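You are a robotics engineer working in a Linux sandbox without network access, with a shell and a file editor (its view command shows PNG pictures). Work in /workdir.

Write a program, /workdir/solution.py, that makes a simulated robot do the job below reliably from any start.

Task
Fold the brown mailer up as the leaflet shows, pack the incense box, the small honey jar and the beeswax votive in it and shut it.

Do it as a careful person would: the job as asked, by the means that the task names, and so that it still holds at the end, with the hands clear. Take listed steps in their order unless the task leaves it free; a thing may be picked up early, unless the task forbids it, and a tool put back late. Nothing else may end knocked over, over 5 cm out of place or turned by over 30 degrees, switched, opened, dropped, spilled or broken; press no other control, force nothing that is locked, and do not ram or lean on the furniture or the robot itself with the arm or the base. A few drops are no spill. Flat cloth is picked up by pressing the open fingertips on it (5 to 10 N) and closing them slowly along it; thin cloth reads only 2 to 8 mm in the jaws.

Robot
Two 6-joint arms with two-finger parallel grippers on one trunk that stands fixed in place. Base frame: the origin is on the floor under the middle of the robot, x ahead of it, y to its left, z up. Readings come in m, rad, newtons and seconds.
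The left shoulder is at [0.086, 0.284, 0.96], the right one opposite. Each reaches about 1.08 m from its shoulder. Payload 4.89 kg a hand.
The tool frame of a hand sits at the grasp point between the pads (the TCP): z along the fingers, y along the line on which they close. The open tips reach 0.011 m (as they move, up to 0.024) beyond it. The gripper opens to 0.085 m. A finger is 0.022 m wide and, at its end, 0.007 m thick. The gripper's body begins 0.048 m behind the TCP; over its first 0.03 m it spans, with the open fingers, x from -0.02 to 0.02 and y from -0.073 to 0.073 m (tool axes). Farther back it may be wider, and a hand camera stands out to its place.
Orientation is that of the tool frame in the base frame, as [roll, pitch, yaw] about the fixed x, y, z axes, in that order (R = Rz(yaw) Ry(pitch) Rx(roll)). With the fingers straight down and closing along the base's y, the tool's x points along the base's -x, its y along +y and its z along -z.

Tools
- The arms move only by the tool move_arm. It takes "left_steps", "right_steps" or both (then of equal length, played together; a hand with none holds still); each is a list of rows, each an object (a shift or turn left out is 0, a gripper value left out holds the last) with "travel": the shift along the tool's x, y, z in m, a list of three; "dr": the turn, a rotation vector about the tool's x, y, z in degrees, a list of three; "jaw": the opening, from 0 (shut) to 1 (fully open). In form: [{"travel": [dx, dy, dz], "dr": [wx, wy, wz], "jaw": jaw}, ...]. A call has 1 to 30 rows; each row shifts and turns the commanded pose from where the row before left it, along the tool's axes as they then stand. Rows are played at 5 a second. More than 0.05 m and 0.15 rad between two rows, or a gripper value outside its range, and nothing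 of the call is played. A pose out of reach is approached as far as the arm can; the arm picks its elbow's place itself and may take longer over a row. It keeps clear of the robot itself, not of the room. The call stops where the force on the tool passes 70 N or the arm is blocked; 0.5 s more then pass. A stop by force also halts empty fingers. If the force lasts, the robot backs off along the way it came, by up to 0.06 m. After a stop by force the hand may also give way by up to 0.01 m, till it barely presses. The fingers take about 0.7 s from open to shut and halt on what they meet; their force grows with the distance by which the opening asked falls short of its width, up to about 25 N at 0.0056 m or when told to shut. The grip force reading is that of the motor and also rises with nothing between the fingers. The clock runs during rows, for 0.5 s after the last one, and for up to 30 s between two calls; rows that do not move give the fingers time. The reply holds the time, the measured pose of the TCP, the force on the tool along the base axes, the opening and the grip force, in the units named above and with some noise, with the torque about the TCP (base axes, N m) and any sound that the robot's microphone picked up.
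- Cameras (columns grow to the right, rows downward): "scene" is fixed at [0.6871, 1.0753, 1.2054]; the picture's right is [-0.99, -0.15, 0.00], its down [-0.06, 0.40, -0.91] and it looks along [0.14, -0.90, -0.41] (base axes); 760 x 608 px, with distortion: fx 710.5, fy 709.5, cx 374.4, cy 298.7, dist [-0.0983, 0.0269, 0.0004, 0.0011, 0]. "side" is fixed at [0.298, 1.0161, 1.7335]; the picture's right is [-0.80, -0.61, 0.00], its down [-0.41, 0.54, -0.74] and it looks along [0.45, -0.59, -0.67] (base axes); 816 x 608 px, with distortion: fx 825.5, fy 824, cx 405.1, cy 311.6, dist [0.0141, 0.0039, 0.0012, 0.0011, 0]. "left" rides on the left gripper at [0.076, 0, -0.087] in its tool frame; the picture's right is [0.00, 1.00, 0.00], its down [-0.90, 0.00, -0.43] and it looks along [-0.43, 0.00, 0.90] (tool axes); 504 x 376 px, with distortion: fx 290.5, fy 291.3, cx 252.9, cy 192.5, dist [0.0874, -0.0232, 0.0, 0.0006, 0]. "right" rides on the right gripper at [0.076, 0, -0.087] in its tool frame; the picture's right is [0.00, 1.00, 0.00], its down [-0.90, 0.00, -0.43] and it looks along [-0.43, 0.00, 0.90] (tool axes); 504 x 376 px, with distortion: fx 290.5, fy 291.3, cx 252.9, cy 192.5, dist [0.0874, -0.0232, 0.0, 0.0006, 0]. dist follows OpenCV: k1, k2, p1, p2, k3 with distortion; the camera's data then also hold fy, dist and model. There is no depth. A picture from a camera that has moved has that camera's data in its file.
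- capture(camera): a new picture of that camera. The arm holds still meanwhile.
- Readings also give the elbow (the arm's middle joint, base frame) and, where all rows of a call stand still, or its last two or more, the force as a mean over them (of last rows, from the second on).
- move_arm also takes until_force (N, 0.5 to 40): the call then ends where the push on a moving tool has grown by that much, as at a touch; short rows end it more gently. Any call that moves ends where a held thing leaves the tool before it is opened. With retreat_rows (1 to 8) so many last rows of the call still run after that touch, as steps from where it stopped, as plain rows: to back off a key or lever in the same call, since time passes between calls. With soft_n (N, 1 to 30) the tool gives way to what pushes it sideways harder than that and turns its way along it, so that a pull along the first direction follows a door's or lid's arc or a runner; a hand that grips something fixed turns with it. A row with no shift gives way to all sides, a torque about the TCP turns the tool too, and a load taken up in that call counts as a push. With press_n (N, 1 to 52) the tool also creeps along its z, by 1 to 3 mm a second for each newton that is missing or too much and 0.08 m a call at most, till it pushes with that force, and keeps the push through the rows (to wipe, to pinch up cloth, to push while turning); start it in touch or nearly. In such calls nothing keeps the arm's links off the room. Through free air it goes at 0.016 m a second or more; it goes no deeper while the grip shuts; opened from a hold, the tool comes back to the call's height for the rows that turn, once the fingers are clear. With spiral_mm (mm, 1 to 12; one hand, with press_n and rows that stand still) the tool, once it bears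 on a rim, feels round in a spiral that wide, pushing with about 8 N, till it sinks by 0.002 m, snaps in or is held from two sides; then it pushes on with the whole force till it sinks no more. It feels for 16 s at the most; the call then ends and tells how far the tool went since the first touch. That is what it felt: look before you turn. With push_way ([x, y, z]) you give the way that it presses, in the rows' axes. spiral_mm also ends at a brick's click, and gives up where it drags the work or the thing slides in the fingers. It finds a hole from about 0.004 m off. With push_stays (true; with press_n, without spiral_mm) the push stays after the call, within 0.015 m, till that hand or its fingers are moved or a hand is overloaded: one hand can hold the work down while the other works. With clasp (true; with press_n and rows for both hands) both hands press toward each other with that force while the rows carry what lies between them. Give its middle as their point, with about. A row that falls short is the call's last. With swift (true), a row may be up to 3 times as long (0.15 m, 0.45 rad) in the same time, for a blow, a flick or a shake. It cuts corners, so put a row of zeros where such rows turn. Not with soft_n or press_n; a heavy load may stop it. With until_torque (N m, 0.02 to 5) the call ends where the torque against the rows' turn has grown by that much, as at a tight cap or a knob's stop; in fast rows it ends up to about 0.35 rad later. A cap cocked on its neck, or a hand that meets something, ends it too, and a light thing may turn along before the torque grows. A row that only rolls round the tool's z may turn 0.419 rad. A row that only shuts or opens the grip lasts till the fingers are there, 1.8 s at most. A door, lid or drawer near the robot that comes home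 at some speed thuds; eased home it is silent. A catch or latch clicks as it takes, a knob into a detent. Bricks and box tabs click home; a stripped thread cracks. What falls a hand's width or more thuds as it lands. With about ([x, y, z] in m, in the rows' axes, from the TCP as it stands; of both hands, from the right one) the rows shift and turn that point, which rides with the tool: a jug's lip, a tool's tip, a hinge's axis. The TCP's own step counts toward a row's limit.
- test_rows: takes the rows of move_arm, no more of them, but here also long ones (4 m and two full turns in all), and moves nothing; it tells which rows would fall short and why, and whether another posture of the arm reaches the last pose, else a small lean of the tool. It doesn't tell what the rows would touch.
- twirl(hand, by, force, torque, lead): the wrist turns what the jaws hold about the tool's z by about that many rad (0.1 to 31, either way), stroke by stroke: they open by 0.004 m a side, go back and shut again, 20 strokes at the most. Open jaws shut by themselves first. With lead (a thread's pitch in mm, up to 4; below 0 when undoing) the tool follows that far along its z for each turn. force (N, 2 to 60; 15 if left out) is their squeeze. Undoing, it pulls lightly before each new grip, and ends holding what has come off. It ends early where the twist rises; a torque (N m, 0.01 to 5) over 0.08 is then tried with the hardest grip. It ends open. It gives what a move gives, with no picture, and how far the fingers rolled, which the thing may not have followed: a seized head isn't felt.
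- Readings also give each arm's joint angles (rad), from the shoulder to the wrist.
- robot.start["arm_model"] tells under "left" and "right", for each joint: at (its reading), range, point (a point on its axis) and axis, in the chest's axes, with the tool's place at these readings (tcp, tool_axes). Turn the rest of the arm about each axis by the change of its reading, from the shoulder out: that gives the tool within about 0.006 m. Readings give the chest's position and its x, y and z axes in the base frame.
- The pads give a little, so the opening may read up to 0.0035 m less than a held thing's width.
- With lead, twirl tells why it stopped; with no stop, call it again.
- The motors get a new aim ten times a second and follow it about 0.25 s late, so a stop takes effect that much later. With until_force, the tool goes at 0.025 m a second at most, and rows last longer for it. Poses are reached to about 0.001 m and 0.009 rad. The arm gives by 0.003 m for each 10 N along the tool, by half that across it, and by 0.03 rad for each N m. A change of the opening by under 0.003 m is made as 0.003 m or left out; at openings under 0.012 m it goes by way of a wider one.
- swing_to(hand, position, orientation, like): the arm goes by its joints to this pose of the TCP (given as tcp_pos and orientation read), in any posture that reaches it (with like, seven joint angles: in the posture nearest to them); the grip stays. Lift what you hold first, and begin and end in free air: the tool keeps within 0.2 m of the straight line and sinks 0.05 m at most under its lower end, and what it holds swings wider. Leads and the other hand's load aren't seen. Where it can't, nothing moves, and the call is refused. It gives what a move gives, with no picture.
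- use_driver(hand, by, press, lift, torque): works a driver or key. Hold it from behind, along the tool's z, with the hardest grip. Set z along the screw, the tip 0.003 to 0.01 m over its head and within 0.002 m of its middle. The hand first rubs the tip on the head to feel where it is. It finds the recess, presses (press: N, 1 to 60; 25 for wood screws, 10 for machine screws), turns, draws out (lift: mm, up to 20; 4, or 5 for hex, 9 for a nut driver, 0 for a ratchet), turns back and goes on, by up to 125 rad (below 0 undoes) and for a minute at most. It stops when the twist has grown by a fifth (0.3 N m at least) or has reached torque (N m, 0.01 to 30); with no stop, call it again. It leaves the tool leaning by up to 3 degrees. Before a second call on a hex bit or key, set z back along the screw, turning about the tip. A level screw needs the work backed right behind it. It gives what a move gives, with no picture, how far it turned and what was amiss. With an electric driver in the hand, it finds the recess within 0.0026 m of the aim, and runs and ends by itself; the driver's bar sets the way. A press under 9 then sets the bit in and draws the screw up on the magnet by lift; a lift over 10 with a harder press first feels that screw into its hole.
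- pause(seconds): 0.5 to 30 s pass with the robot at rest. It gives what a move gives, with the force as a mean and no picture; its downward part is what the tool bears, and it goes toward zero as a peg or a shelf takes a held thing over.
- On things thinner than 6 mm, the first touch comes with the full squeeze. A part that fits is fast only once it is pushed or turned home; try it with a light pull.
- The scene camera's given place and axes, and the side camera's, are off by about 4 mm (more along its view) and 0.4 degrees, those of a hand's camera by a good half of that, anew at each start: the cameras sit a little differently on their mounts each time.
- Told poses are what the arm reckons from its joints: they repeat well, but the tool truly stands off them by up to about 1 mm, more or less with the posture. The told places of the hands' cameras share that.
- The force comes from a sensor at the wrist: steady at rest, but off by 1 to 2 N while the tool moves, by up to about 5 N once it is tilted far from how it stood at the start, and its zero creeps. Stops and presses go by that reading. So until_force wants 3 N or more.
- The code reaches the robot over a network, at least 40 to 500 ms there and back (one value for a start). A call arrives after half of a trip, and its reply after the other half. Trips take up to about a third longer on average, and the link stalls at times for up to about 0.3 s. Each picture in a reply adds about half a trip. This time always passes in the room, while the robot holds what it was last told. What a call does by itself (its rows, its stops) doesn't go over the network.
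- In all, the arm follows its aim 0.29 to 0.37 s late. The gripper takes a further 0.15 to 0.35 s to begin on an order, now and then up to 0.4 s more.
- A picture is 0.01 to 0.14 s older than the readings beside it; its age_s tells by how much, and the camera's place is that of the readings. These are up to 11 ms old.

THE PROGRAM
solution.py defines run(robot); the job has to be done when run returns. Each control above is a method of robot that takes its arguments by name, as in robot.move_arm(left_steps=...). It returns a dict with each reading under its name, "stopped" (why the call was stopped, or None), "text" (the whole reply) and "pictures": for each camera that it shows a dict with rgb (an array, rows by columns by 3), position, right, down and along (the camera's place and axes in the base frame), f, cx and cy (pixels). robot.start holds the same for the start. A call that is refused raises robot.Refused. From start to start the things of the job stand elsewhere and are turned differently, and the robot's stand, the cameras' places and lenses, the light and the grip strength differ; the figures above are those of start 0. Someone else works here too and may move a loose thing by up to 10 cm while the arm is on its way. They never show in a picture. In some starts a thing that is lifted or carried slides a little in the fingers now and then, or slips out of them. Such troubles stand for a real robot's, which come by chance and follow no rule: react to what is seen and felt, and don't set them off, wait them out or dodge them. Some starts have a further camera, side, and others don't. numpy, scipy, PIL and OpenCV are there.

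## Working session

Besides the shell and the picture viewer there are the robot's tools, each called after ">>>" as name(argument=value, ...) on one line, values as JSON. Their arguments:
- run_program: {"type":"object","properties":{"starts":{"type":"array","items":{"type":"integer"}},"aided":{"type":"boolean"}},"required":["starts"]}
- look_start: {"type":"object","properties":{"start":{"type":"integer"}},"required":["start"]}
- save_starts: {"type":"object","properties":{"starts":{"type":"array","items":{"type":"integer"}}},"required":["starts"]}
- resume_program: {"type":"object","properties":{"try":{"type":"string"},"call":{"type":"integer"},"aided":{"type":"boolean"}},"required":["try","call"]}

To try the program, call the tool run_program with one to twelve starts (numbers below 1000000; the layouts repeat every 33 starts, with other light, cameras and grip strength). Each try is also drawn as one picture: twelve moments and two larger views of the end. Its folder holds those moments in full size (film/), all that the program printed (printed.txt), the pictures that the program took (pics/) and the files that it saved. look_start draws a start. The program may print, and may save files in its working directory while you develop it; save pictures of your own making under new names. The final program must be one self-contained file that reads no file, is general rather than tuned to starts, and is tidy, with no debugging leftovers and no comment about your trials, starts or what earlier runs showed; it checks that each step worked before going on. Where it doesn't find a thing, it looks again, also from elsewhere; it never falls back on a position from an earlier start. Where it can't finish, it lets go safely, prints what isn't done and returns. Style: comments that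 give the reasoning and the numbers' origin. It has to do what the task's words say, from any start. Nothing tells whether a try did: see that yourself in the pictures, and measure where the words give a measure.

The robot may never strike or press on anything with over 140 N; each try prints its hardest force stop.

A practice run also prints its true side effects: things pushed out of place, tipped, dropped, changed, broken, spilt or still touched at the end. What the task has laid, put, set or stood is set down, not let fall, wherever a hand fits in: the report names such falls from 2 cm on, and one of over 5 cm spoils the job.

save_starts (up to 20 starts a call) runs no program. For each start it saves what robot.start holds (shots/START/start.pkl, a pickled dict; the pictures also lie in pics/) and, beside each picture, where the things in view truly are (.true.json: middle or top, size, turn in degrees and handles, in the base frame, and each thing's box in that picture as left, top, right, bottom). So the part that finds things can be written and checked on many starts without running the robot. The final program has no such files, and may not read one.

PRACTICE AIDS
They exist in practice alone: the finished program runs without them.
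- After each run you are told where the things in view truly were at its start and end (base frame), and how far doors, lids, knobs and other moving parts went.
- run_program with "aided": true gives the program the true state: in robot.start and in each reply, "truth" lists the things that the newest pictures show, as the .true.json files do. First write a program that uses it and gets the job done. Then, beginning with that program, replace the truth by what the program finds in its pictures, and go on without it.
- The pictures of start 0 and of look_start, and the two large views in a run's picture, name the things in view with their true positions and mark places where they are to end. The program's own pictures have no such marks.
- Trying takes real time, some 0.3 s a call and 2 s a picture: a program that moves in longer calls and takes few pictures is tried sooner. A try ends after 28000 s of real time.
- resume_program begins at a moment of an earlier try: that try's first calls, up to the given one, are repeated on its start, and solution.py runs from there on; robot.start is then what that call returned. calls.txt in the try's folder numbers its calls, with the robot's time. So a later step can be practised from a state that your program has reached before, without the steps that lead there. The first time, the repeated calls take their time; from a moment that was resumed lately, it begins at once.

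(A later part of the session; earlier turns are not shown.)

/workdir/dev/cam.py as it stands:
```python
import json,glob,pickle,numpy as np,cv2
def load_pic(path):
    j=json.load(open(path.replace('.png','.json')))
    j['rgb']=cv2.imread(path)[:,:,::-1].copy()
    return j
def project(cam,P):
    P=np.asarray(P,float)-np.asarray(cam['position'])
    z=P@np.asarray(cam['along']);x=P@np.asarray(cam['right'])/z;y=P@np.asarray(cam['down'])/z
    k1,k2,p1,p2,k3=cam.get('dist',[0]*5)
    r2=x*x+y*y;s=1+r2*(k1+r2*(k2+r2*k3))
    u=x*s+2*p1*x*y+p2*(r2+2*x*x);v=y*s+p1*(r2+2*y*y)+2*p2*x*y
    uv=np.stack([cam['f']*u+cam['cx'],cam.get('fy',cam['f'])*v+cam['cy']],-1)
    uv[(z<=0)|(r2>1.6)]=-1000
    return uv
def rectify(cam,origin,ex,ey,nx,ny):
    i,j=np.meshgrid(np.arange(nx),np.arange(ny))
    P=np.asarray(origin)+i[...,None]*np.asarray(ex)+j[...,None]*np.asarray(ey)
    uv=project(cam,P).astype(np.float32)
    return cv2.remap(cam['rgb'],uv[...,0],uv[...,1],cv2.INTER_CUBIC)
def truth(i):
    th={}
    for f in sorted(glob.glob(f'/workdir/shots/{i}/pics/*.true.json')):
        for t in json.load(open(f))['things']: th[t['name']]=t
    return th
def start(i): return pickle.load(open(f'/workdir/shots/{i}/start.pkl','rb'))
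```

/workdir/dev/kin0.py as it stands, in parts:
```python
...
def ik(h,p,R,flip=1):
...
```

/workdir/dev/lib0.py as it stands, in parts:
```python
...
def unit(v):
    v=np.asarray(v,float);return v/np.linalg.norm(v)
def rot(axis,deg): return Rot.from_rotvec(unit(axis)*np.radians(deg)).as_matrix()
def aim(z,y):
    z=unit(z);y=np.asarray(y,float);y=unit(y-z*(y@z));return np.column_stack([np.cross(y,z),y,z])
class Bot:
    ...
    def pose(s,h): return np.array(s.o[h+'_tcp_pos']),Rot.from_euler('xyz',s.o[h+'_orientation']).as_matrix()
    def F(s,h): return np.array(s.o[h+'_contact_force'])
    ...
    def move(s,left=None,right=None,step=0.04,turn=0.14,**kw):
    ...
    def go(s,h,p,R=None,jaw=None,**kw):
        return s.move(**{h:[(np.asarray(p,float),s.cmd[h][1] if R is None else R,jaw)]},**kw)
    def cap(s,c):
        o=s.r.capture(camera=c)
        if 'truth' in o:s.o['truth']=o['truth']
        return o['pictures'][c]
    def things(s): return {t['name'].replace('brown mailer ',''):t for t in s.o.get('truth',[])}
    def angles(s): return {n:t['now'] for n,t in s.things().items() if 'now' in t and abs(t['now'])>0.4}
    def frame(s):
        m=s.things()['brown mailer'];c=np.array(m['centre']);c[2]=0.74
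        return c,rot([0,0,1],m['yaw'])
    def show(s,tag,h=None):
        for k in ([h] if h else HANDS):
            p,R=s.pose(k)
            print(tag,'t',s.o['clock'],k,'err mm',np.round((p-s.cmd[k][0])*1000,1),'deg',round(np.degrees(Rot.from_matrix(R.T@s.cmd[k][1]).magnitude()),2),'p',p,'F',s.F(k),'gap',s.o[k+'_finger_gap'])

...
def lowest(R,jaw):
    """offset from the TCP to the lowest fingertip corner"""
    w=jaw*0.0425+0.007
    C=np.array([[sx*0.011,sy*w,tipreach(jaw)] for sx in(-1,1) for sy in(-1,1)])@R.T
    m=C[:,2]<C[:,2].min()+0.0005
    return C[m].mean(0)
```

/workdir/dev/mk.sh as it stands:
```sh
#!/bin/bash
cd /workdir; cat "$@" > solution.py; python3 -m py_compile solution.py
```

>>> run_program(starts=[29,28,26], aided=true)

```text
start 29: the program ran to its end; ended at 21 s after 13 calls; force stops 0; side effects: gift is still touched; picture: runs/006_start29/film.png
truly, at the start (base frame, m): brown mailer middle [0.728, 0.15, 0.741], turned -87.0 degrees; incense box middle [0.858, -0.131, 0.753], turned -126.0 degrees; brown mailer inside top [0.732, 0.15, 0.743], turned -87.0 degrees; small honey jar middle [1.014, 0.314, 0.759], turned -75.0 degrees; beeswax votive middle [0.815, 0.362, 0.756], turned 113.0 degrees; brown mailer left front ear middle [0.641, 0.269, 0.741], turned to -0.0 degrees (shut 90.0, open 0.0); brown mailer left inner wall middle [0.719, 0.351, 0.741], turned to 0.0 degrees (shut 90.0, open 0.0); brown mailer left wall top middle [0.72, 0.318, 0.741], turned to 0.0 degrees (shut 90.0, open 0.0); brown mailer left outer wall middle [0.722, 0.284, 0.741], turned to -0.0 degrees (shut 90.0, open 0.0); brown mailer front wall middle [0.645, 0.146, 0.741], turned to -0.0 degrees (shut 90.0, open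 0.0); brown mailer right inner wall middle [0.737, -0.051, 0.741], turned to 0.0 degrees (shut 90.0, open 0.0); brown mailer left back ear middle [0.804, 0.276, 0.741], turned to 0.0 degrees (shut 90.0, open 0.0); brown mailer right front ear middle [0.652, 0.023, 0.741], turned to -0.0 degrees (shut 90.0, open 0.0); brown mailer right wall top middle [0.736, -0.018, 0.741], turned to 0.0 degrees (shut 90.0, open 0.0); brown mailer right outer wall middle [0.734, 0.016, 0.741], turned to -0.0 degrees (shut 90.0, open 0.0); brown mailer back wall middle [0.811, 0.154, 0.741], turned to -0.0 degrees (shut 90.0, open 0.0)
truly, at the end (base frame, m): brown mailer middle [0.729, 0.15, 0.741], turned -88.0 degrees; incense box middle [0.858, -0.131, 0.753], turned -126.0 degrees; brown mailer inside top [0.733, 0.15, 0.743], turned -88.0 degrees; small honey jar middle [1.014, 0.314, 0.759], turned -75.0 degrees; beeswax votive middle [0.815, 0.362, 0.756], turned 113.0 degrees; brown mailer right back ear middle [0.816, 0.031, 0.742], turned to 0.0 degrees (shut 90.0, open 0.0); brown mailer front wall middle [0.646, 0.147, 0.742], turned to -0.0 degrees (shut 90.0, open 0.0); brown mailer right outer wall middle [0.735, 0.016, 0.742], turned to 0.0 degrees (shut 90.0, open 0.0); brown mailer back wall middle [0.812, 0.154, 0.741], turned to 0.0 degrees (shut 90.0, open 0.0); brown mailer left front ear middle [0.642, 0.269, 0.742], turned to 0.0 degrees (shut 90.0, open 0.0); brown mailer right wall top middle [0.736, -0.018, 0.742], turned to -0.0 degrees (shut 90.0, open 0.0); brown mailer right lid wing middle [0.898, 0.043, 0.742], turned to 0.0 degrees (shut 90.0, open 0.0); brown mailer right front ear middle [0.653, 0.024, 0.742], turned to 0.0 degrees (shut 90.0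, open 0.0); brown mailer right inner wall middle [0.737, -0.051, 0.742], turned to -0.0 degrees (shut 90.0, open 0.0); brown mailer lid middle [0.893, 0.157, 0.741], turned to -0.0 degrees (shut 90.0, open 0.0); brown mailer left outer wall middle [0.723, 0.284, 0.742], turned to 0.0 degrees (shut 90.0, open 0.0)
truly, parts that move: brown mailer left front ear turns from 90 (shut) to 0 (open) degrees: -0 at the start, -0 to -0 on the way, 0 at the end; brown mailer left inner wall turns from 90 (shut) to 0 (open) degrees: 0 at the start, 0 to 0 on the way, 0 at the end; brown mailer left wall top turns from 90 (shut) to 0 (open) degrees: 0 at the start, 0 to 0 on the way, 0 at the end; brown mailer left outer wall turns from 90 (shut) to 0 (open) degrees: -0 at the start, -0 to -0 on the way, 0 at the end; brown mailer front wall turns from 90 (shut) to 0 (open) degrees: -0 at the start, -0 to -0 on the way, -0 at the end; brown mailer right inner wall turns from 90 (shut) to 0 (open) degrees: 0 at the start, 0 to 0 on the way, -0 at the end; brown mailer left back ear turns from 90 (shut) to 0 (open) degrees: 0 at the start, 0 to 0 on the way, 0 at the end; brown mailer right front ear turns from 90 (shut) to 0 (open) degrees: -0 at the start, -0 to -0 on the way, 0 at the end
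press t 6.1 right err mm [0. 0. 0.] deg 0.0 p [0.7719 0.0844 0.7631] F [-2.  -1.9 12. ] gap 0.0
stopped: stopped in row 5 (left hand): the force on the tool changed by as much as was asked; the c
touch t 8.0 left err mm [0. 0. 0.] deg 0.0 p [0.5959 0.1927 0.7639] F [-0.6 -0.4  0. ] gap 0.0
z0 0.40000000000006697
dy0 t 9.7 left err mm [-0.4  0.7  0.2] deg 0.15 p [0.6045 0.1943 0.7648] F [-0.4 -0.3 -0.1] gap 0.0
dy1 t 11.0 left err mm [ 0.1  0.4 -0.3] deg 0.15 p [0.606  0.1941 0.7643] F [-0.2 -0.7 -0.3] gap 0.0
dy2 t 12.3 left err mm [-0.   0.7 -0.1] deg 0.15 p [0.6069 0.1944 0.7645] F [-1.5 -1.1  0.5] gap 0.0
dy3 t 13.6 left err mm [-1.   0.7 -0.1] deg 0.15 p [0.6069 0.1945 0.7645] F [-1.4 -0.7 -0.1] gap 0.0
a5 t 14.9 left err mm [ 0.2  0.5 -0.2] deg 0.15 p [0.6082 0.1943 0.769 ] F [-0.3 -0.7 -0.5] gap 0.0
{} [0.729, 0.15, 0.741] [-1.3 -2.  14.4]
a15 t 16.5 left err mm [-0.2  0.5 -0.2] deg 0.15 p [0.6093 0.1944 0.7781] F [-0.2  0.3 -0.2] gap 0.0
{} [0.729, 0.15, 0.741] [-1.  -1.8 14.1]
a30 t 18.2 left err mm [-0.2  1.   0.1] deg 0.15 p [0.6148 0.1951 0.7912] F [-1.  -0.2 -0.5] gap 0.0
{} [0.729, 0.15, 0.741] [-1.3 -1.6 14.1]
a45 t 19.9 left err mm [ 0.1  0.5 -0.4] deg 0.15 p [0.6239 0.1951 0.8017] F [-0.4 -0.3  0.2] gap 0.0
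{} [0.729, 0.15, 0.741] [-1.1 -1.6 14.1]

start 28: the program ran to its end; ended at 21 s after 13 calls; force stops 0; side effects: gift is still touched; picture: runs/006_start28/film.png
truly, at the start (base frame, m): brown mailer middle [0.787, 0.137, 0.741], turned -88.0 degrees; incense box middle [0.989, -0.18, 0.753], turned 166.0 degrees; brown mailer inside top [0.791, 0.138, 0.743], turned -88.0 degrees; small honey jar middle [0.848, 0.467, 0.759], turned -32.0 degrees; beeswax votive middle [0.92, 0.359, 0.756], turned -38.0 degrees; brown mailer left front ear middle [0.701, 0.258, 0.741], turned to -0.0 degrees (shut 90.0, open 0.0); brown mailer left inner wall middle [0.781, 0.338, 0.741], turned to 0.0 degrees (shut 90.0, open 0.0); brown mailer left wall top middle [0.782, 0.305, 0.741], turned to 0.0 degrees (shut 90.0, open 0.0); brown mailer left outer wall middle [0.783, 0.271, 0.741], turned to -0.0 degrees (shut 90.0, open 0.0); brown mailer front wall middle [0.704, 0.135, 0.741], turned to -0.0 degrees (shut 90.0, open 0.0); brown mailer right front ear middle [0.709, 0.012, 0.741], turned to -0.0 degrees (shut 90.0, open 0.0); brown mailer right inner wall middle [0.793, -0.064, 0.741], turned to 0.0 degrees (shut 90.0, open 0.0); brown mailer left back ear middle [0.864, 0.263, 0.741], turned to 0.0 degrees (shut 90.0, open 0.0); brown mailer right wall top middle [0.792, -0.03, 0.741], turned to 0.0 degrees (shut 90.0, open 0.0); brown mailer right outer wall middle [0.791, 0.003, 0.741], turned to -0.0 degrees (shut 90.0, open 0.0)
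truly, at the end (base frame, m): brown mailer middle [0.787, 0.138, 0.741], turned -88.0 degrees; incense box middle [0.989, -0.18, 0.753], turned 166.0 degrees; brown mailer inside top [0.791, 0.138, 0.743], turned -88.0 degrees; small honey jar middle [0.848, 0.467, 0.759], turned -32.0 degrees; beeswax votive middle [0.92, 0.359, 0.756], turned -38.0 degrees; brown mailer right back ear middle [0.872, 0.017, 0.742], turned to 0.0 degrees (shut 90.0, open 0.0); brown mailer front wall middle [0.704, 0.135, 0.742], turned to -0.0 degrees (shut 90.0, open 0.0); brown mailer right outer wall middle [0.791, 0.004, 0.742], turned to 0.0 degrees (shut 90.0, open 0.0); brown mailer back wall middle [0.87, 0.14, 0.742], turned to 0.0 degrees (shut 90.0, open 0.0); brown mailer left front ear middle [0.702, 0.258, 0.742], turned to 0.0 degrees (shut 90.0, open 0.0); brown mailer right wall top middle [0.792, -0.03, 0.742], turned to -0.0 degrees (shut 90.0, open 0.0); brown mailer right lid wing middle [0.955, 0.028, 0.742], turned to 0.0 degrees (shut 90.0, open 0.0); brown mailer left outer wall middle [0.783, 0.272, 0.742], turned to -0.0 degrees (shut 90.0, open 0.0); brown mailer right front ear middle [0.709, 0.012, 0.742], turned to 0.0 degrees (shut 90.0, open 0.0); brown mailer right inner wall middle [0.793, -0.063, 0.742], turned to -0.0 degrees (shut 90.0, open 0.0); brown mailer lid middle [0.951, 0.143, 0.742], turned to -0.0 degrees (shut 90.0, open 0.0)
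truly, parts that move: brown mailer left front ear turns from 90 (shut) to 0 (open) degrees: -0 at the start, -0 to -0 on the way, 0 at the end; brown mailer left inner wall turns from 90 (shut) to 0 (open) degrees: 0 at the start, 0 to 0 on the way, 0 at the end; brown mailer left wall top turns from 90 (shut) to 0 (open) degrees: 0 at the start, 0 to 0 on the way, 0 at the end; brown mailer left outer wall turns from 90 (shut) to 0 (open) degrees: -0 at the start, -0 to -0 on the way, -0 at the end; brown mailer front wall turns from 90 (shut) to 0 (open) degrees: -0 at the start, -0 to -0 on the way, -0 at the end; brown mailer right front ear turns from 90 (shut) to 0 (open) degrees: -0 at the start, -0 to -0 on the way, 0 at the end; brown mailer right inner wall turns from 90 (shut) to 0 (open) degrees: 0 at the start, 0 to 0 on the way, -0 at the end; brown mailer left back ear turns from 90 (shut) to 0 (open) degrees: 0 at the start, 0 to 0 on the way, 0 at the end
press t 6.2 right err mm [0. 0. 0.] deg 0.0 p [0.8297 0.0704 0.7639] F [-5.7 -2.5 14.7] gap 0.0
stopped: stopped in row 5 (left hand): the force on the tool changed by as much as was asked; the c
touch t 7.8 left err mm [0. 0. 0.] deg 0.0 p [0.6712 0.183  0.766 ] F [0.  1.2 0.7] gap 0.0259
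z0 2.068294924666536
dy0 t 9.5 left err mm [ 0.9 -0.2 -0.1] deg 0.22 p [0.6821 0.1831 0.7666] F [-0.6  1.6  1.2] gap 0.0259
dy1 t 11.6 left err mm [1.2 0.  1. ] deg 0.25 p [0.6834 0.1834 0.7677] F [-2.6  1.5  5.1] gap 0.0263
dy2 t 12.9 left err mm [0.4 0.1 1.3] deg 0.19 p [0.6836 0.1835 0.768 ] F [-2.8  1.7  4.4] gap 0.0263
dy3 t 14.2 left err mm [ 0.7 -0.   1.3] deg 0.19 p [0.6849 0.1834 0.768 ] F [-2.3 -0.6  5.6] gap 0.0263
a5 t 15.5 left err mm [ 1.1  0.6 -1.1] deg 0.33 p [0.6854 0.184  0.7702] F [ 0.2  0.4 -0.4] gap 0.0259
{} [0.787, 0.138, 0.741] [-4.8 -2.4 14.6]
a15 t 17.0 left err mm [ 0.7  0.2 -0.8] deg 0.33 p [0.6865 0.1837 0.7796] F [ 0.2  0.2 -0.2] gap 0.0259
{} [0.787, 0.138, 0.741] [-4.8 -2.3 14.6]
a30 t 18.6 left err mm [ 0.9  0.2 -0.6] deg 0.33 p [0.6921 0.1839 0.7926] F [ 0.5  0.4 -0.4] gap 0.0259
{} [0.787, 0.138, 0.741] [-4.9 -2.  14.6]
a45 t 20.3 left err mm [ 1.   0.7 -1.2] deg 0.33 p [0.7011 0.1847 0.803 ] F [-0.2  1.  -0.6] gap 0.0259
{} [0.787, 0.138, 0.741] [-4.4 -2.1 14.9]

start 26: the program ran to its end; ended at 19 s after 13 calls; force stops 0; side effects: gift is still touched; picture: runs/006_start26/film.png
truly, at the start (base frame, m): brown mailer middle [0.769, 0.119, 0.741], turned -82.0 degrees; incense box middle [0.815, -0.222, 0.753], turned 121.0 degrees; brown mailer inside top [0.773, 0.119, 0.743], turned -82.0 degrees; small honey jar middle [0.672, 0.429, 0.759], turned -15.0 degrees; beeswax votive middle [0.901, 0.37, 0.756], turned -37.0 degrees; brown mailer left inner wall middle [0.742, 0.318, 0.741], turned to 0.0 degrees (shut 90.0, open 0.0); brown mailer left wall top middle [0.747, 0.285, 0.741], turned to 0.0 degrees (shut 90.0, open 0.0); brown mailer right front ear middle [0.705, -0.014, 0.741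], turned to -0.0 degrees (shut 90.0, open 0.0); brown mailer left front ear middle [0.672, 0.229, 0.741], turned to -0.0 degrees (shut 90.0, open 0.0); brown mailer left outer wall middle [0.751, 0.251, 0.741], turned to -0.0 degrees (shut 90.0, open 0.0); brown mailer front wall middle [0.687, 0.107, 0.741], turned to -0.0 degrees (shut 90.0, open 0.0); brown mailer right wall top middle [0.792, -0.048, 0.741], turned to 0.0 degrees (shut 90.0, open 0.0); brown mailer right outer wall middle [0.787, -0.014, 0.741], turned to -0.0 degrees (shut 90.0, open 0.0); brown mailer right inner wall middle [0.796, -0.081, 0.741], turned to 0.0 degrees (shut 90.0, open 0.0); brown mailer left back ear middle [0.834, 0.251, 0.741], turned to 0.0 degrees (shut 90.0, open 0.0); brown mailer right back ear middle [0.867, 0.008, 0.741], turned to 0.0 degrees (shut 90.0, open 0.0)
truly, at the end (base frame, m): brown mailer middle [0.77, 0.119, 0.741], turned -82.0 degrees; incense box middle [0.815, -0.222, 0.753], turned 121.0 degrees; brown mailer inside top [0.774, 0.119, 0.743], turned -82.0 degrees; small honey jar middle [0.672, 0.429, 0.759], turned -15.0 degrees; beeswax votive middle [0.901, 0.37, 0.756], turned -37.0 degrees; brown mailer right back ear middle [0.867, 0.008, 0.742], turned to 0.0 degrees (shut 90.0, open 0.0); brown mailer front wall middle [0.688, 0.107, 0.742], turned to -0.0 degrees (shut 90.0, open 0.0); brown mailer right outer wall middle [0.788, -0.014, 0.742], turned to 0.0 degrees (shut 90.0, open 0.0); brown mailer back wall middle [0.852, 0.13, 0.741], turned to 0.0 degrees (shut 90.0, open 0.0); brown mailer left front ear middle [0.672, 0.229, 0.742], turned to 0.0 degrees (shut 90.0, open 0.0); brown mailer right wall top middle [0.792, -0.048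, 0.742], turned to -0.0 degrees (shut 90.0, open 0.0); brown mailer right lid wing middle [0.948, 0.028, 0.741], turned to 0.0 degrees (shut 90.0, open 0.0); brown mailer right front ear middle [0.705, -0.014, 0.742], turned to 0.0 degrees (shut 90.0, open 0.0); brown mailer right inner wall middle [0.797, -0.081, 0.742], turned to -0.0 degrees (shut 90.0, open 0.0); brown mailer lid middle [0.933, 0.141, 0.742], turned to -0.0 degrees (shut 90.0, open 0.0); brown mailer left outer wall middle [0.751, 0.251, 0.742], turned to 0.0 degrees (shut 90.0, open 0.0)
truly, parts that move: brown mailer left inner wall turns from 90 (shut) to 0 (open) degrees: 0 at the start, 0 to 0 on the way, 0 at the end; brown mailer left wall top turns from 90 (shut) to 0 (open) degrees: 0 at the start, 0 to 0 on the way, 0 at the end; brown mailer right front ear turns from 90 (shut) to 0 (open) degrees: -0 at the start, -0 to -0 on the way, 0 at the end; brown mailer left front ear turns from 90 (shut) to 0 (open) degrees: -0 at the start, -0 to -0 on the way, 0 at the end; brown mailer left outer wall turns from 90 (shut) to 0 (open) degrees: -0 at the start, -0 to -0 on the way, 0 at the end; brown mailer front wall turns from 90 (shut) to 0 (open) degrees: -0 at the start, -0 to -0 on the way, -0 at the end; brown mailer right wall top turns from 90 (shut) to 0 (open) degrees: 0 at the start, 0 to 0 on the way, -0 at the end; brown mailer right outer wall turns from 90 (shut) to 0 (open) degrees: -0 at the start, -0 to -0 on the way, 0 at the end
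press t 5.9 right err mm [0. 0. 0.] deg 0.0 p [0.8182 0.057  0.7641] F [-6.1  1.8 14. ] gap 0.0
stopped: stopped in row 6 (left hand): the force on the tool changed by as much as was asked; the c
touch t 7.8 left err mm [0. 0. 0.] deg 0.0 p [0.6354 0.1507 0.7643] F [-0.4  0.   0.2] gap 0.0
z0 0.27933439561034223
dy0 t 9.4 left err mm [ 0.  -0.4 -0.8] deg 0.31 p [0.6447 0.1516 0.7642] F [-0.4  0.1  0.1] gap 0.0
dy1 t 10.6 left err mm [-0.1 -0.6 -0.5] deg 0.31 p [0.6456 0.1516 0.7645] F [-0.4 -0.1  0.2] gap 0.0
dy2 t 11.8 left err mm [ 0.5 -0.4  1.1] deg 0.31 p [0.6472 0.1519 0.7661] F [-1.4  0.1  2.3] gap 0.0
dy3 t 13.0 left err mm [ 0.2 -0.6  1.6] deg 0.33 p [0.6478 0.1518 0.7666] F [-2.5  0.7  3.8] gap 0.0
a5 t 14.2 left err mm [ 0.3 -0.1 -0.5] deg 0.31 p [0.648  0.1523 0.7691] F [-0.3  0.  -0.1] gap 0.0
{} [0.77, 0.119, 0.741] [-6.1  1.6 15.9]
a15 t 15.6 left err mm [ 0.6  0.3 -0.7] deg 0.31 p [0.6498 0.153  0.778 ] F [ 0.2 -0.2 -0.2] gap 0.0
{} [0.77, 0.119, 0.741] [-6.3  1.3 15.9]
a30 t 17.1 left err mm [-0.3 -0.3  0.1] deg 0.31 p [0.6543 0.1531 0.7916] F [-0.3  0.  -0.4] gap 0.0
{} [0.77, 0.119, 0.741] [-5.8  1.6 15.6]
a45 t 18.8 left err mm [-0.  -0.4 -0.4] deg 0.31 p [0.6634 0.1543 0.8021] F [-0.5 -0.2  0.1] gap 0.0
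{} [0.77, 0.119, 0.741] [-6.2  1.5 15.8]
```

```bash
cd /workdir; ls -ld --time-style=full-iso runs/* | tail -3; for d in $(ls -d runs/* | tail -3); do echo $d; head -22 $d/printed.txt; done
```

```text
drwxr-xr-x 4 agent agent 4096 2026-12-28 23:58:58.322861591 +0000 runs/006_start26
drwxr-xr-x 4 agent agent 4096 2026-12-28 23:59:01.834861719 +0000 runs/006_start28
drwxr-xr-x 4 agent agent 4096 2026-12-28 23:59:00.362861666 +0000 runs/006_start29
runs/006_start26
press t 5.9 right err mm [0. 0. 0.] deg 0.0 p [0.8182 0.057  0.7641] F [-6.1  1.8 14. ] gap 0.0
stopped: stopped in row 6 (left hand): the force on the tool changed by as much as was asked; the c
touch t 7.8 left err mm [0. 0. 0.] deg 0.0 p [0.6354 0.1507 0.7643] F [-0.4  0.   0.2] gap 0.0
z0 0.27933439561034223
dy0 t 9.4 left err mm [ 0.  -0.4 -0.8] deg 0.31 p [0.6447 0.1516 0.7642] F [-0.4  0.1  0.1] gap 0.0
dy1 t 10.6 left err mm [-0.1 -0.6 -0.5] deg 0.31 p [0.6456 0.1516 0.7645] F [-0.4 -0.1  0.2] gap 0.0
dy2 t 11.8 left err mm [ 0.5 -0.4  1.1] deg 0.31 p [0.6472 0.1519 0.7661] F [-1.4  0.1  2.3] gap 0.0
dy3 t 13.0 left err mm [ 0.2 -0.6  1.6] deg 0.33 p [0.6478 0.1518 0.7666] F [-2.5  0.7  3.8] gap 0.0
a5 t 14.2 left err mm [ 0.3 -0.1 -0.5] deg 0.31 p [0.648  0.1523 0.7691] F [-0.3  0.  -0.1] gap 0.0
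{} [0.77, 0.119, 0.741] [-6.1  1.6 15.9]
a15 t 15.6 left err mm [ 0.6  0.3 -0.7] deg 0.31 p [0.6498 0.153  0.778 ] F [ 0.2 -0.2 -0.2] gap 0.0
{} [0.77, 0.119, 0.741] [-6.3  1.3 15.9]
a30 t 17.1 left err mm [-0.3 -0.3  0.1] deg 0.31 p [0.6543 0.1531 0.7916] F [-0.3  0.  -0.4] gap 0.0
{} [0.77, 0.119, 0.741] [-5.8  1.6 15.6]
a45 t 18.8 left err mm [-0.  -0.4 -0.4] deg 0.31 p [0.6634 0.1543 0.8021] F [-0.5 -0.2  0.1] gap 0.0
{} [0.77, 0.119, 0.741] [-6.2  1.5 15.8]
runs/006_start28
press t 6.2 right err mm [0. 0. 0.] deg 0.0 p [0.8297 0.0704 0.7639] F [-5.7 -2.5 14.7] gap 0.0
stopped: stopped in row 5 (left hand): the force on the tool changed by as much as was asked; the c
touch t 7.8 left err mm [0. 0. 0.] deg 0.0 p [0.6712 0.183  0.766 ] F [0.  1.2 0.7] gap 0.0259
z0 2.068294924666536
dy0 t 9.5 left err mm [ 0.9 -0.2 -0.1] deg 0.22 p [0.6821 0.1831 0.7666] F [-0.6  1.6  1.2] gap 0.0259
dy1 t 11.6 left err mm [1.2 0.  1. ] deg 0.25 p [0.6834 0.1834 0.7677] F [-2.6  1.5  5.1] gap 0.0263
dy2 t 12.9 left err mm [0.4 0.1 1.3] deg 0.19 p [0.6836 0.1835 0.768 ] F [-2.8  1.7  4.4] gap 0.0263
dy3 t 14.2 left err mm [ 0.7 -0.   1.3] deg 0.19 p [0.6849 0.1834 0.768 ] F [-2.3 -0.6  5.6] gap 0.0263
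a5 t 15.5 left err mm [ 1.1  0.6 -1.1] deg 0.33 p [0.6854 0.184  0.7702] F [ 0.2  0.4 -0.4] gap 0.0259
{} [0.787, 0.138, 0.741] [-4.8 -2.4 14.6]
a15 t 17.0 left err mm [ 0.7  0.2 -0.8] deg 0.33 p [0.6865 0.1837 0.7796] F [ 0.2  0.2 -0.2] gap 0.0259
{} [0.787, 0.138, 0.741] [-4.8 -2.3 14.6]
a30 t 18.6 left err mm [ 0.9  0.2 -0.6] deg 0.33 p [0.6921 0.1839 0.7926] F [ 0.5  0.4 -0.4] gap 0.0259
{} [0.787, 0.138, 0.741] [-4.9 -2.  14.6]
a45 t 20.3 left err mm [ 1.   0.7 -1.2] deg 0.33 p [0.7011 0.1847 0.803 ] F [-0.2  1.  -0.6] gap 0.0259
{} [0.787, 0.138, 0.741] [-4.4 -2.1 14.9]
runs/006_start29
press t 6.1 right err mm [0. 0. 0.] deg 0.0 p [0.7719 0.0844 0.7631] F [-2.  -1.9 12. ] gap 0.0
stopped: stopped in row 5 (left hand): the force on the tool changed by as much as was asked; the c
touch t 8.0 left err mm [0. 0. 0.] deg 0.0 p [0.5959 0.1927 0.7639] F [-0.6 -0.4  0. ] gap 0.0
z0 0.40000000000006697
dy0 t 9.7 left err mm [-0.4  0.7  0.2] deg 0.15 p [0.6045 0.1943 0.7648] F [-0.4 -0.3 -0.1] gap 0.0
dy1 t 11.0 left err mm [ 0.1  0.4 -0.3] deg 0.15 p [0.606  0.1941 0.7643] F [-0.2 -0.7 -0.3] gap 0.0
dy2 t 12.3 left err mm [-0.   0.7 -0.1] deg 0.15 p [0.6069 0.1944 0.7645] F [-1.5 -1.1  0.5] gap 0.0
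dy3 t 13.6 left err mm [-1.   0.7 -0.1] deg 0.15 p [0.6069 0.1945 0.7645] F [-1.4 -0.7 -0.1] gap 0.0
a5 t 14.9 left err mm [ 0.2  0.5 -0.2] deg 0.15 p [0.6082 0.1943 0.769 ] F [-0.3 -0.7 -0.5] gap 0.0
{} [0.729, 0.15, 0.741] [-1.3 -2.  14.4]
a15 t 16.5 left err mm [-0.2  0.5 -0.2] deg 0.15 p [0.6093 0.1944 0.7781] F [-0.2  0.3 -0.2] gap 0.0
{} [0.729, 0.15, 0.741] [-1.  -1.8 14.1]
a30 t 18.2 left err mm [-0.2  1.   0.1] deg 0.15 p [0.6148 0.1951 0.7912] F [-1.  -0.2 -0.5] gap 0.0
{} [0.729, 0.15, 0.741] [-1.3 -1.6 14.1]
a45 t 19.9 left err mm [ 0.1  0.5 -0.4] deg 0.15 p [0.6239 0.1951 0.8017] F [-0.4 -0.3  0.2] gap 0.0
{} [0.729, 0.15, 0.741] [-1.1 -1.6 14.1]
```

```bash
cd /workdir && cat >> dev/lib0.py <<'EOF'
import builtins
_LOG=[]
def print(*a):
    _LOG.append(' '.join(str(x) for x in a))
    open('log.txt','w').write('\n'.join(_LOG)+'\n')
CAMP=np.array([0.076,0,-0.087]);CAMA=unit([-0.4295,0,0.903])
def campose(pos,along,right):
    along=unit(along);right=np.asarray(right,float);right=unit(right-along*(right@along))
    C=np.column_stack([[0,1,0],np.cross(CAMA,[0,1,0]),CAMA])
    R=np.column_stack([right,np.cross(along,right),along])@C.T
    return np.asarray(pos)-R@CAMP,R
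EOF
cat > dev/e3.py <<'EOF'
def run(robot):
    b=Bot(robot)
    P=np.array([0.55,0.12,1.0]);D=aim(-Z,[0,1,0])
    b.go('left',P,rot(Z,90)@D,jaw=0)
    pr,Rr=campose(P+[0,-0.24,0.07],[0,1,0],[-1,0,0])
    b.go('right',pr,Rr,jaw=1)
    for j in (0,0.5,1):
        b.move(left=[b.cmd['left']+(j,)]*3);b.cap('right');print(b.pose('left')[0].tolist(),b.pose('left')[1].tolist(),b.o['left_finger_gap'])
    b.go('left',P,D,jaw=0);b.move(left=[b.cmd['left']]*3);b.cap('right');print(b.pose('left')[0].tolist(),b.pose('left')[1].tolist(),b.o['left_finger_gap'])
    pr,Rr=campose(P+[0,-0.10,-0.018],[0,1,0],[-1,0,0])
    b.go('right',pr,Rr);b.cap('right');print(b.pose('left')[0].tolist(),b.pose('left')[1].tolist(),b.o['left_finger_gap'])
    b.go('left',P,rot(Z,90)@D,jaw=0.15);b.cap('right');print(b.pose('left')[0].tolist(),b.pose('left')[1].tolist(),b.o['left_finger_gap'])
EOF
dev/mk.sh dev/lib0.py dev/kin0.py dev/e3.py; python3 - <<'EOF'
exec(open('/workdir/solution.py').read())
import builtins
P=np.array([0.55,0.12,1.0]);D=aim(-Z,[0,1,0])
for r in (1,-1):
  for off in ([0,-0.24,0.07],[0,-0.10,-0.018]):
    p,R=campose(P+off,[0,1,0],[r,0,0]);builtins.print(p,R[:,2],R[:,0],ik('right',p,R))
builtins.print(ik('left',P,rot(Z,90)@D))
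EOF
```

```text
[ 0.55   -0.0088  1.0387] [0.     0.9031 0.4295] [ 0.     -0.4295  0.9031] [ 0.1173  0.9561  1.4634 -0.9633  0.4582 -1.8386]
[0.55   0.1312 0.9507] [0.     0.9031 0.4295] [ 0.     -0.4295  0.9031] [ 0.3682  1.2664  1.1797  4.9399  0.5688 -2.3026]
[ 0.55   -0.0088  1.1013] [ 0.      0.9031 -0.4295] [ 0.     -0.4295 -0.9031] [ 0.1173  0.1735  1.9248  2.3395  0.4582 -1.303 ]
[0.55   0.1312 1.0133] [ 0.      0.9031 -0.4295] [ 0.     -0.4295 -0.9031] [ 0.3682  0.5264  1.8063  2.9805  0.5688 -0.839 ]
[0.314  0.2136 1.7043 1.9179 1.5708 1.8848]
```

```bash
cd /workdir && sed -i 's/P+\[0,-0.10,-0.018\]/P+[0,-0.15,-0.02]/' dev/e3.py && dev/mk.sh dev/lib0.py dev/kin0.py dev/e3.py
```

```text
(no output)
```

>>> run_program(starts=[29])

```text
start 29: the program ran to its end; ended at 26 s after 15 calls; force stops 0; side effects: none; picture: runs/007_start29/film.png
truly, at the start (base frame, m): brown mailer middle [0.728, 0.15, 0.741], turned -87.0 degrees; incense box middle [0.858, -0.131, 0.753], turned -126.0 degrees; brown mailer inside top [0.732, 0.15, 0.743], turned -87.0 degrees; small honey jar middle [1.014, 0.314, 0.759], turned -75.0 degrees; beeswax votive middle [0.815, 0.362, 0.756], turned 113.0 degrees; brown mailer left front ear middle [0.641, 0.269, 0.741], turned to -0.0 degrees (shut 90.0, open 0.0); brown mailer left inner wall middle [0.719, 0.351, 0.741], turned to 0.0 degrees (shut 90.0, open 0.0); brown mailer left wall top middle [0.72, 0.318, 0.741], turned to 0.0 degrees (shut 90.0, open 0.0); brown mailer left outer wall middle [0.722, 0.284, 0.741], turned to -0.0 degrees (shut 90.0, open 0.0); brown mailer front wall middle [0.645, 0.146, 0.741], turned to -0.0 degrees (shut 90.0, open 0.0); brown mailer right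 inner wall middle [0.737, -0.051, 0.741], turned to 0.0 degrees (shut 90.0, open 0.0); brown mailer left back ear middle [0.804, 0.276, 0.741], turned to 0.0 degrees (shut 90.0, open 0.0); brown mailer right front ear middle [0.652, 0.023, 0.741], turned to -0.0 degrees (shut 90.0, open 0.0); brown mailer right wall top middle [0.736, -0.018, 0.741], turned to 0.0 degrees (shut 90.0, open 0.0); brown mailer right outer wall middle [0.734, 0.016, 0.741], turned to -0.0 degrees (shut 90.0, open 0.0); brown mailer back wall middle [0.811, 0.154, 0.741], turned to -0.0 degrees (shut 90.0, open 0.0)
truly, at the end (base frame, m): brown mailer middle [0.728, 0.15, 0.741], turned -87.0 degrees; incense box middle [0.858, -0.131, 0.753], turned -126.0 degrees; brown mailer inside top [0.732, 0.15, 0.743], turned -87.0 degrees; small honey jar middle [1.014, 0.314, 0.759], turned -75.0 degrees; beeswax votive middle [0.815, 0.362, 0.756], turned 113.0 degrees; brown mailer front wall middle [0.645, 0.146, 0.741], turned to -0.0 degrees (shut 90.0, open 0.0); brown mailer right front ear middle [0.652, 0.023, 0.741], turned to -0.0 degrees (shut 90.0, open 0.0); brown mailer left front ear middle [0.641, 0.269, 0.741], turned to -0.0 degrees (shut 90.0, open 0.0); brown mailer right outer wall middle [0.734, 0.016, 0.741], turned to -0.0 degrees (shut 90.0, open 0.0); brown mailer right wall top middle [0.736, -0.018, 0.741], turned to 0.0 degrees (shut 90.0, open 0.0); brown mailer left outer wall middle [0.722, 0.284, 0.741], turned to -0.0 degrees (shut 90.0, open 0.0); brown mailer right inner wall middle [0.737, -0.051, 0.741], turned to 0.0 degrees (shut 90.0, open 0.0); brown mailer left wall top middle [0.72, 0.318, 0.741], turned to 0.0 degrees (shut 90.0, open 0.0);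 brown mailer back wall middle [0.811, 0.154, 0.741], turned to -0.0 degrees (shut 90.0, open 0.0); brown mailer right back ear middle [0.815, 0.031, 0.741], turned to 0.0 degrees (shut 90.0, open 0.0); brown mailer left inner wall middle [0.719, 0.351, 0.741], turned to 0.0 degrees (shut 90.0, open 0.0)
truly, parts that move: brown mailer left front ear turns from 90 (shut) to 0 (open) degrees: -0 at the start, -0 to -0 on the way, -0 at the end; brown mailer left inner wall turns from 90 (shut) to 0 (open) degrees: 0 at the start, 0 to 0 on the way, 0 at the end; brown mailer left wall top turns from 90 (shut) to 0 (open) degrees: 0 at the start, 0 to 0 on the way, 0 at the end; brown mailer left outer wall turns from 90 (shut) to 0 (open) degrees: -0 at the start, -0 to -0 on the way, -0 at the end; brown mailer front wall turns from 90 (shut) to 0 (open) degrees: -0 at the start, -0 to -0 on the way, -0 at the end; brown mailer right inner wall turns from 90 (shut) to 0 (open) degrees: 0 at the start, 0 to 0 on the way, 0 at the end; brown mailer left back ear turns from 90 (shut) to 0 (open) degrees: 0 at the start, 0 to 0 on the way, 0 at the end; brown mailer right front ear turns from 90 (shut) to 0 (open) degrees: -0 at the start, -0 to -0 on the way, -0 at the end
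```

```bash
cd /workdir && d=$(ls -d runs/* | tail -1); ls $d $d/pics; cat $d/log.txt | cut -c1-200
```

```text
runs/007_start29:
calls.txt
film
film.png
log.txt
pics
printed.txt
solution.py

runs/007_start29/pics:
000_left.json
000_left.png
000_right.json
000_right.png
000_scene.json
000_scene.png
000_side.json
000_side.png
005_right.json
005_right.png
007_right.json
007_right.png
010_right.json
010_right.png
014_right.json
014_right.png
016_right.json
016_right.png
019_right.json
019_right.png
[0.5501, 0.1203, 0.9993] [[-0.003203653308450686, -0.9999936152844039, -0.0015830337668107084], [-0.9999903682698544, 0.003198885734757847, 0.003005078630708716], [-0.0029999955000020247, 0.0015926457
[0.5501, 0.1202, 0.9993] [[-0.003203653308450686, -0.9999936152844039, -0.0015830337668107084], [-0.9999903682698544, 0.003198885734757847, 0.003005078630708716], [-0.0029999955000020247, 0.0015926457
[0.5501, 0.1202, 0.9993] [[-0.003203653308450686, -0.9999936152844039, -0.0015830337668107084], [-0.9999903682698544, 0.003198885734757847, 0.003005078630708716], [-0.0029999955000020247, 0.0015926457
[0.55, 0.1202, 0.9994] [[-0.9999890464594493, -0.0035908672838444538, 0.003002104806800872], [-0.0035926296944117334, 0.9999933771966064, -0.0005818718108422826], [-0.002999995500002025, -0.0005926508
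[0.5499, 0.1203, 0.9995] [[-0.9999890464594493, -0.0035908672838444538, 0.003002104806800872], [-0.0035926296944117334, 0.9999933771966064, -0.0005818718108422826], [-0.002999995500002025, -0.00059265
[0.5501, 0.1206, 1.0001] [[0.003796317676064762, -0.9999915256967663, 0.0015926414397663454], [-0.9999927939600876, -0.0037963128612996024, 6.046216418695034e-06], [0.0, -0.0015926529164868282, -0.999
```

```bash
cd /workdir && cat > tmp/t2.py <<'EOF'
import sys;sys.path.insert(0,'dev')
from cam import *
fs=sorted(glob.glob('runs/007_start29/pics/*right.png'))[1:]
ims=[]
for k,f in enumerate(fs):
    cam=load_pic(f)
    x0,x1,y0,y1,s=(-110,110,-40,210,2) if k<4 else (-30,30,-35,25,12)
    c=np.array([0.55,0.12,0.9995]);ex=np.array([1.,0,0]);ey=np.array([0,0,1.])
    if k==5:c[1]-=0.008
    im=rectify(cam,c+ex*x0/1000+ey*y1/1000,ex/1000/s,-ey/1000/s,(x1-x0)*s,(y1-y0)*s)[:,:,::-1]
    im=(255*(im/255.)**0.6).astype(np.uint8).copy()
    g=10 if k<4 else 5
    for x in range(x0,x1,g):
        for y in range(y0,y1,g):
            cv2.circle(im,((x-x0)*s,(y1-y)*s),1,(0,0,255) if x%(5*g) and y%(5*g) else (255,255,0),-1)
    ims.append(im)
cv2.imwrite('tmp/a.png',np.vstack([np.hstack(ims[:4]),np.pad(np.hstack(ims[4:]),((0,0),(0,320),(0,0)))]))
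EOF
python3 tmp/t2.py
```

```text
(no output)
```

View /workdir/tmp/a.png

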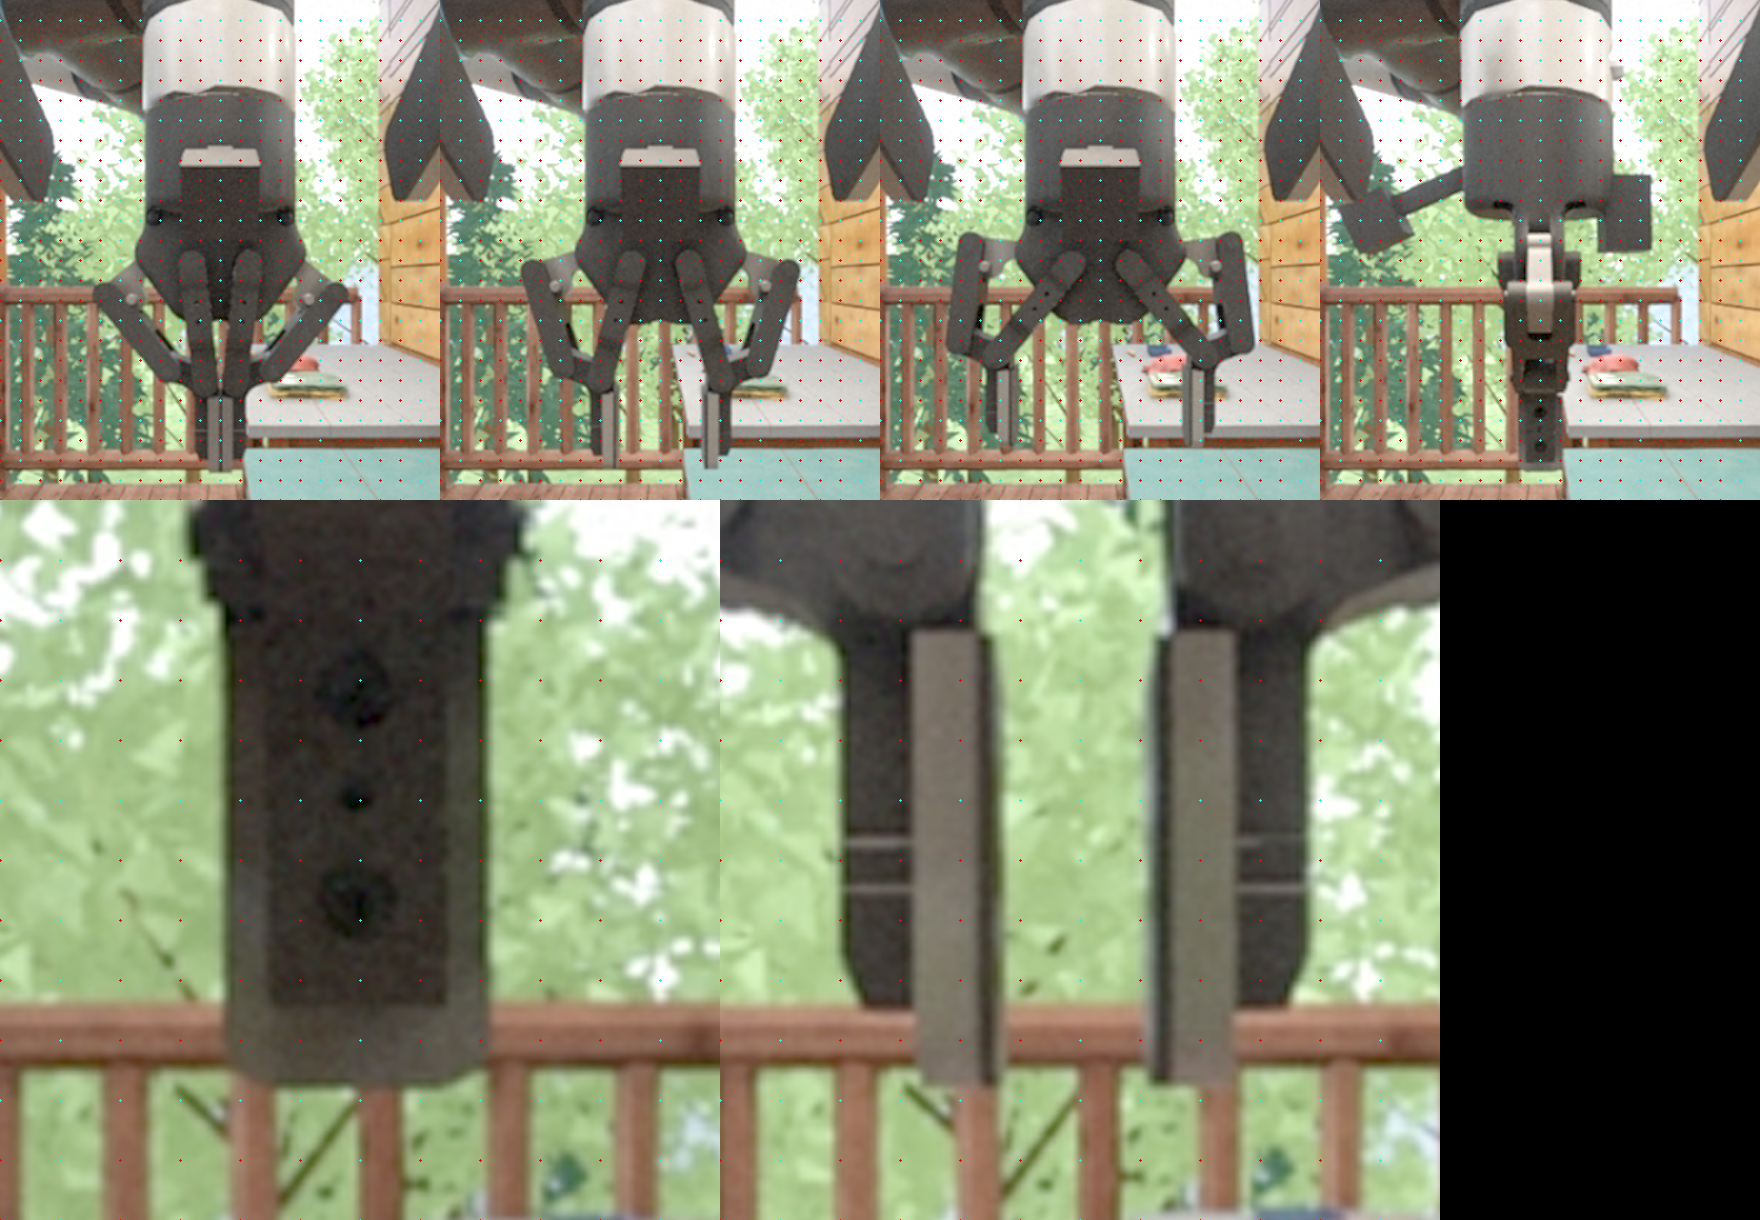

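```bash
cd /workdir && cat > dev/e4.py <<'EOF'
def run(robot):
    b=Bot(robot);c,M=b.frame()
    W=lambda x,y,z:c+M@np.array([x,y,z])/1000
    X,Y=M[:,0],M[:,1]
    RH=rot(Y,35)@aim(-Z,-Y)
    J=0.6
    ph=W(60,60,3)-lowest(RH,J)
    b.move(left=[(W(-80,-200,120),aim(-Z,-X),0)],right=[(ph+Z*0.05,RH,J)])
    b.go('right',ph+Z*0.003)
    b.move(right=[b.cmd['right']]*4,press_n=6,push_way=list(RH.T@-Z));b.show('press','right')
    b.move(right=[(b.cmd['right'][0]-Y*0.085,RH)],step=0.01,press_n=6,push_way=list(RH.T@-Z),push_stays=True);b.show('drag','right')
    b.move(right=[b.cmd['right']]*2,press_n=15,push_way=list(RH.T@-Z),push_stays=True);b.show('press','right')
    b.cap('scene')
    c,M=b.frame();X,Y=M[:,0],M[:,1];print(c,b.things()['brown mailer'])
    RF=rot(X,45)@aim(-Z,Y)
    off=np.array([0,0.007,0.0235])
    tip=lambda x,y,z,R=RF:W(x,y,z)-R@off
    b.move(left=[(tip(-50,-150,60),RF),(tip(-50,-150,-5),RF),(tip(-50,-105,-5),RF)]+[(tip(-50,-105,-5),RF)]*3);b.show('under','left')
    F0=b.F('left')
    def at(a,L=50):
        a=np.radians(a);return (tip(-50,-52.6-L*np.cos(a)-1.5*np.sin(a),1.5+L*np.sin(a)-1.5*np.cos(a)),RF)
    def rep(tag):
        print(tag,b.o['clock'],b.angles(),'F',M.T@(b.F('left')-F0),b.things()['brown mailer']['centre'],b.things()['brown mailer']['tilt'])
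    for a,back in ((5,-5),(15,-5),(30,0),(60,15),(90,40),(110,60),(130,80),(150,95)):
        cur=b.angles().get('front wall',0)
        b.move(left=[at(x) for x in np.linspace(min(cur,a),a,4)]+[at(a)]*3,step=0.02);rep(f'a{a}')
        b.move(left=[at(x) for x in np.linspace(a,back,4)],step=0.02);rep('   back')
    b.cap('scene')
    robot.pause(seconds=10);b.move(left=[b.cmd['left']]);rep('later')
EOF
dev/mk.sh dev/lib0.py dev/kin0.py dev/e4.py
```

```text
(no output)
```

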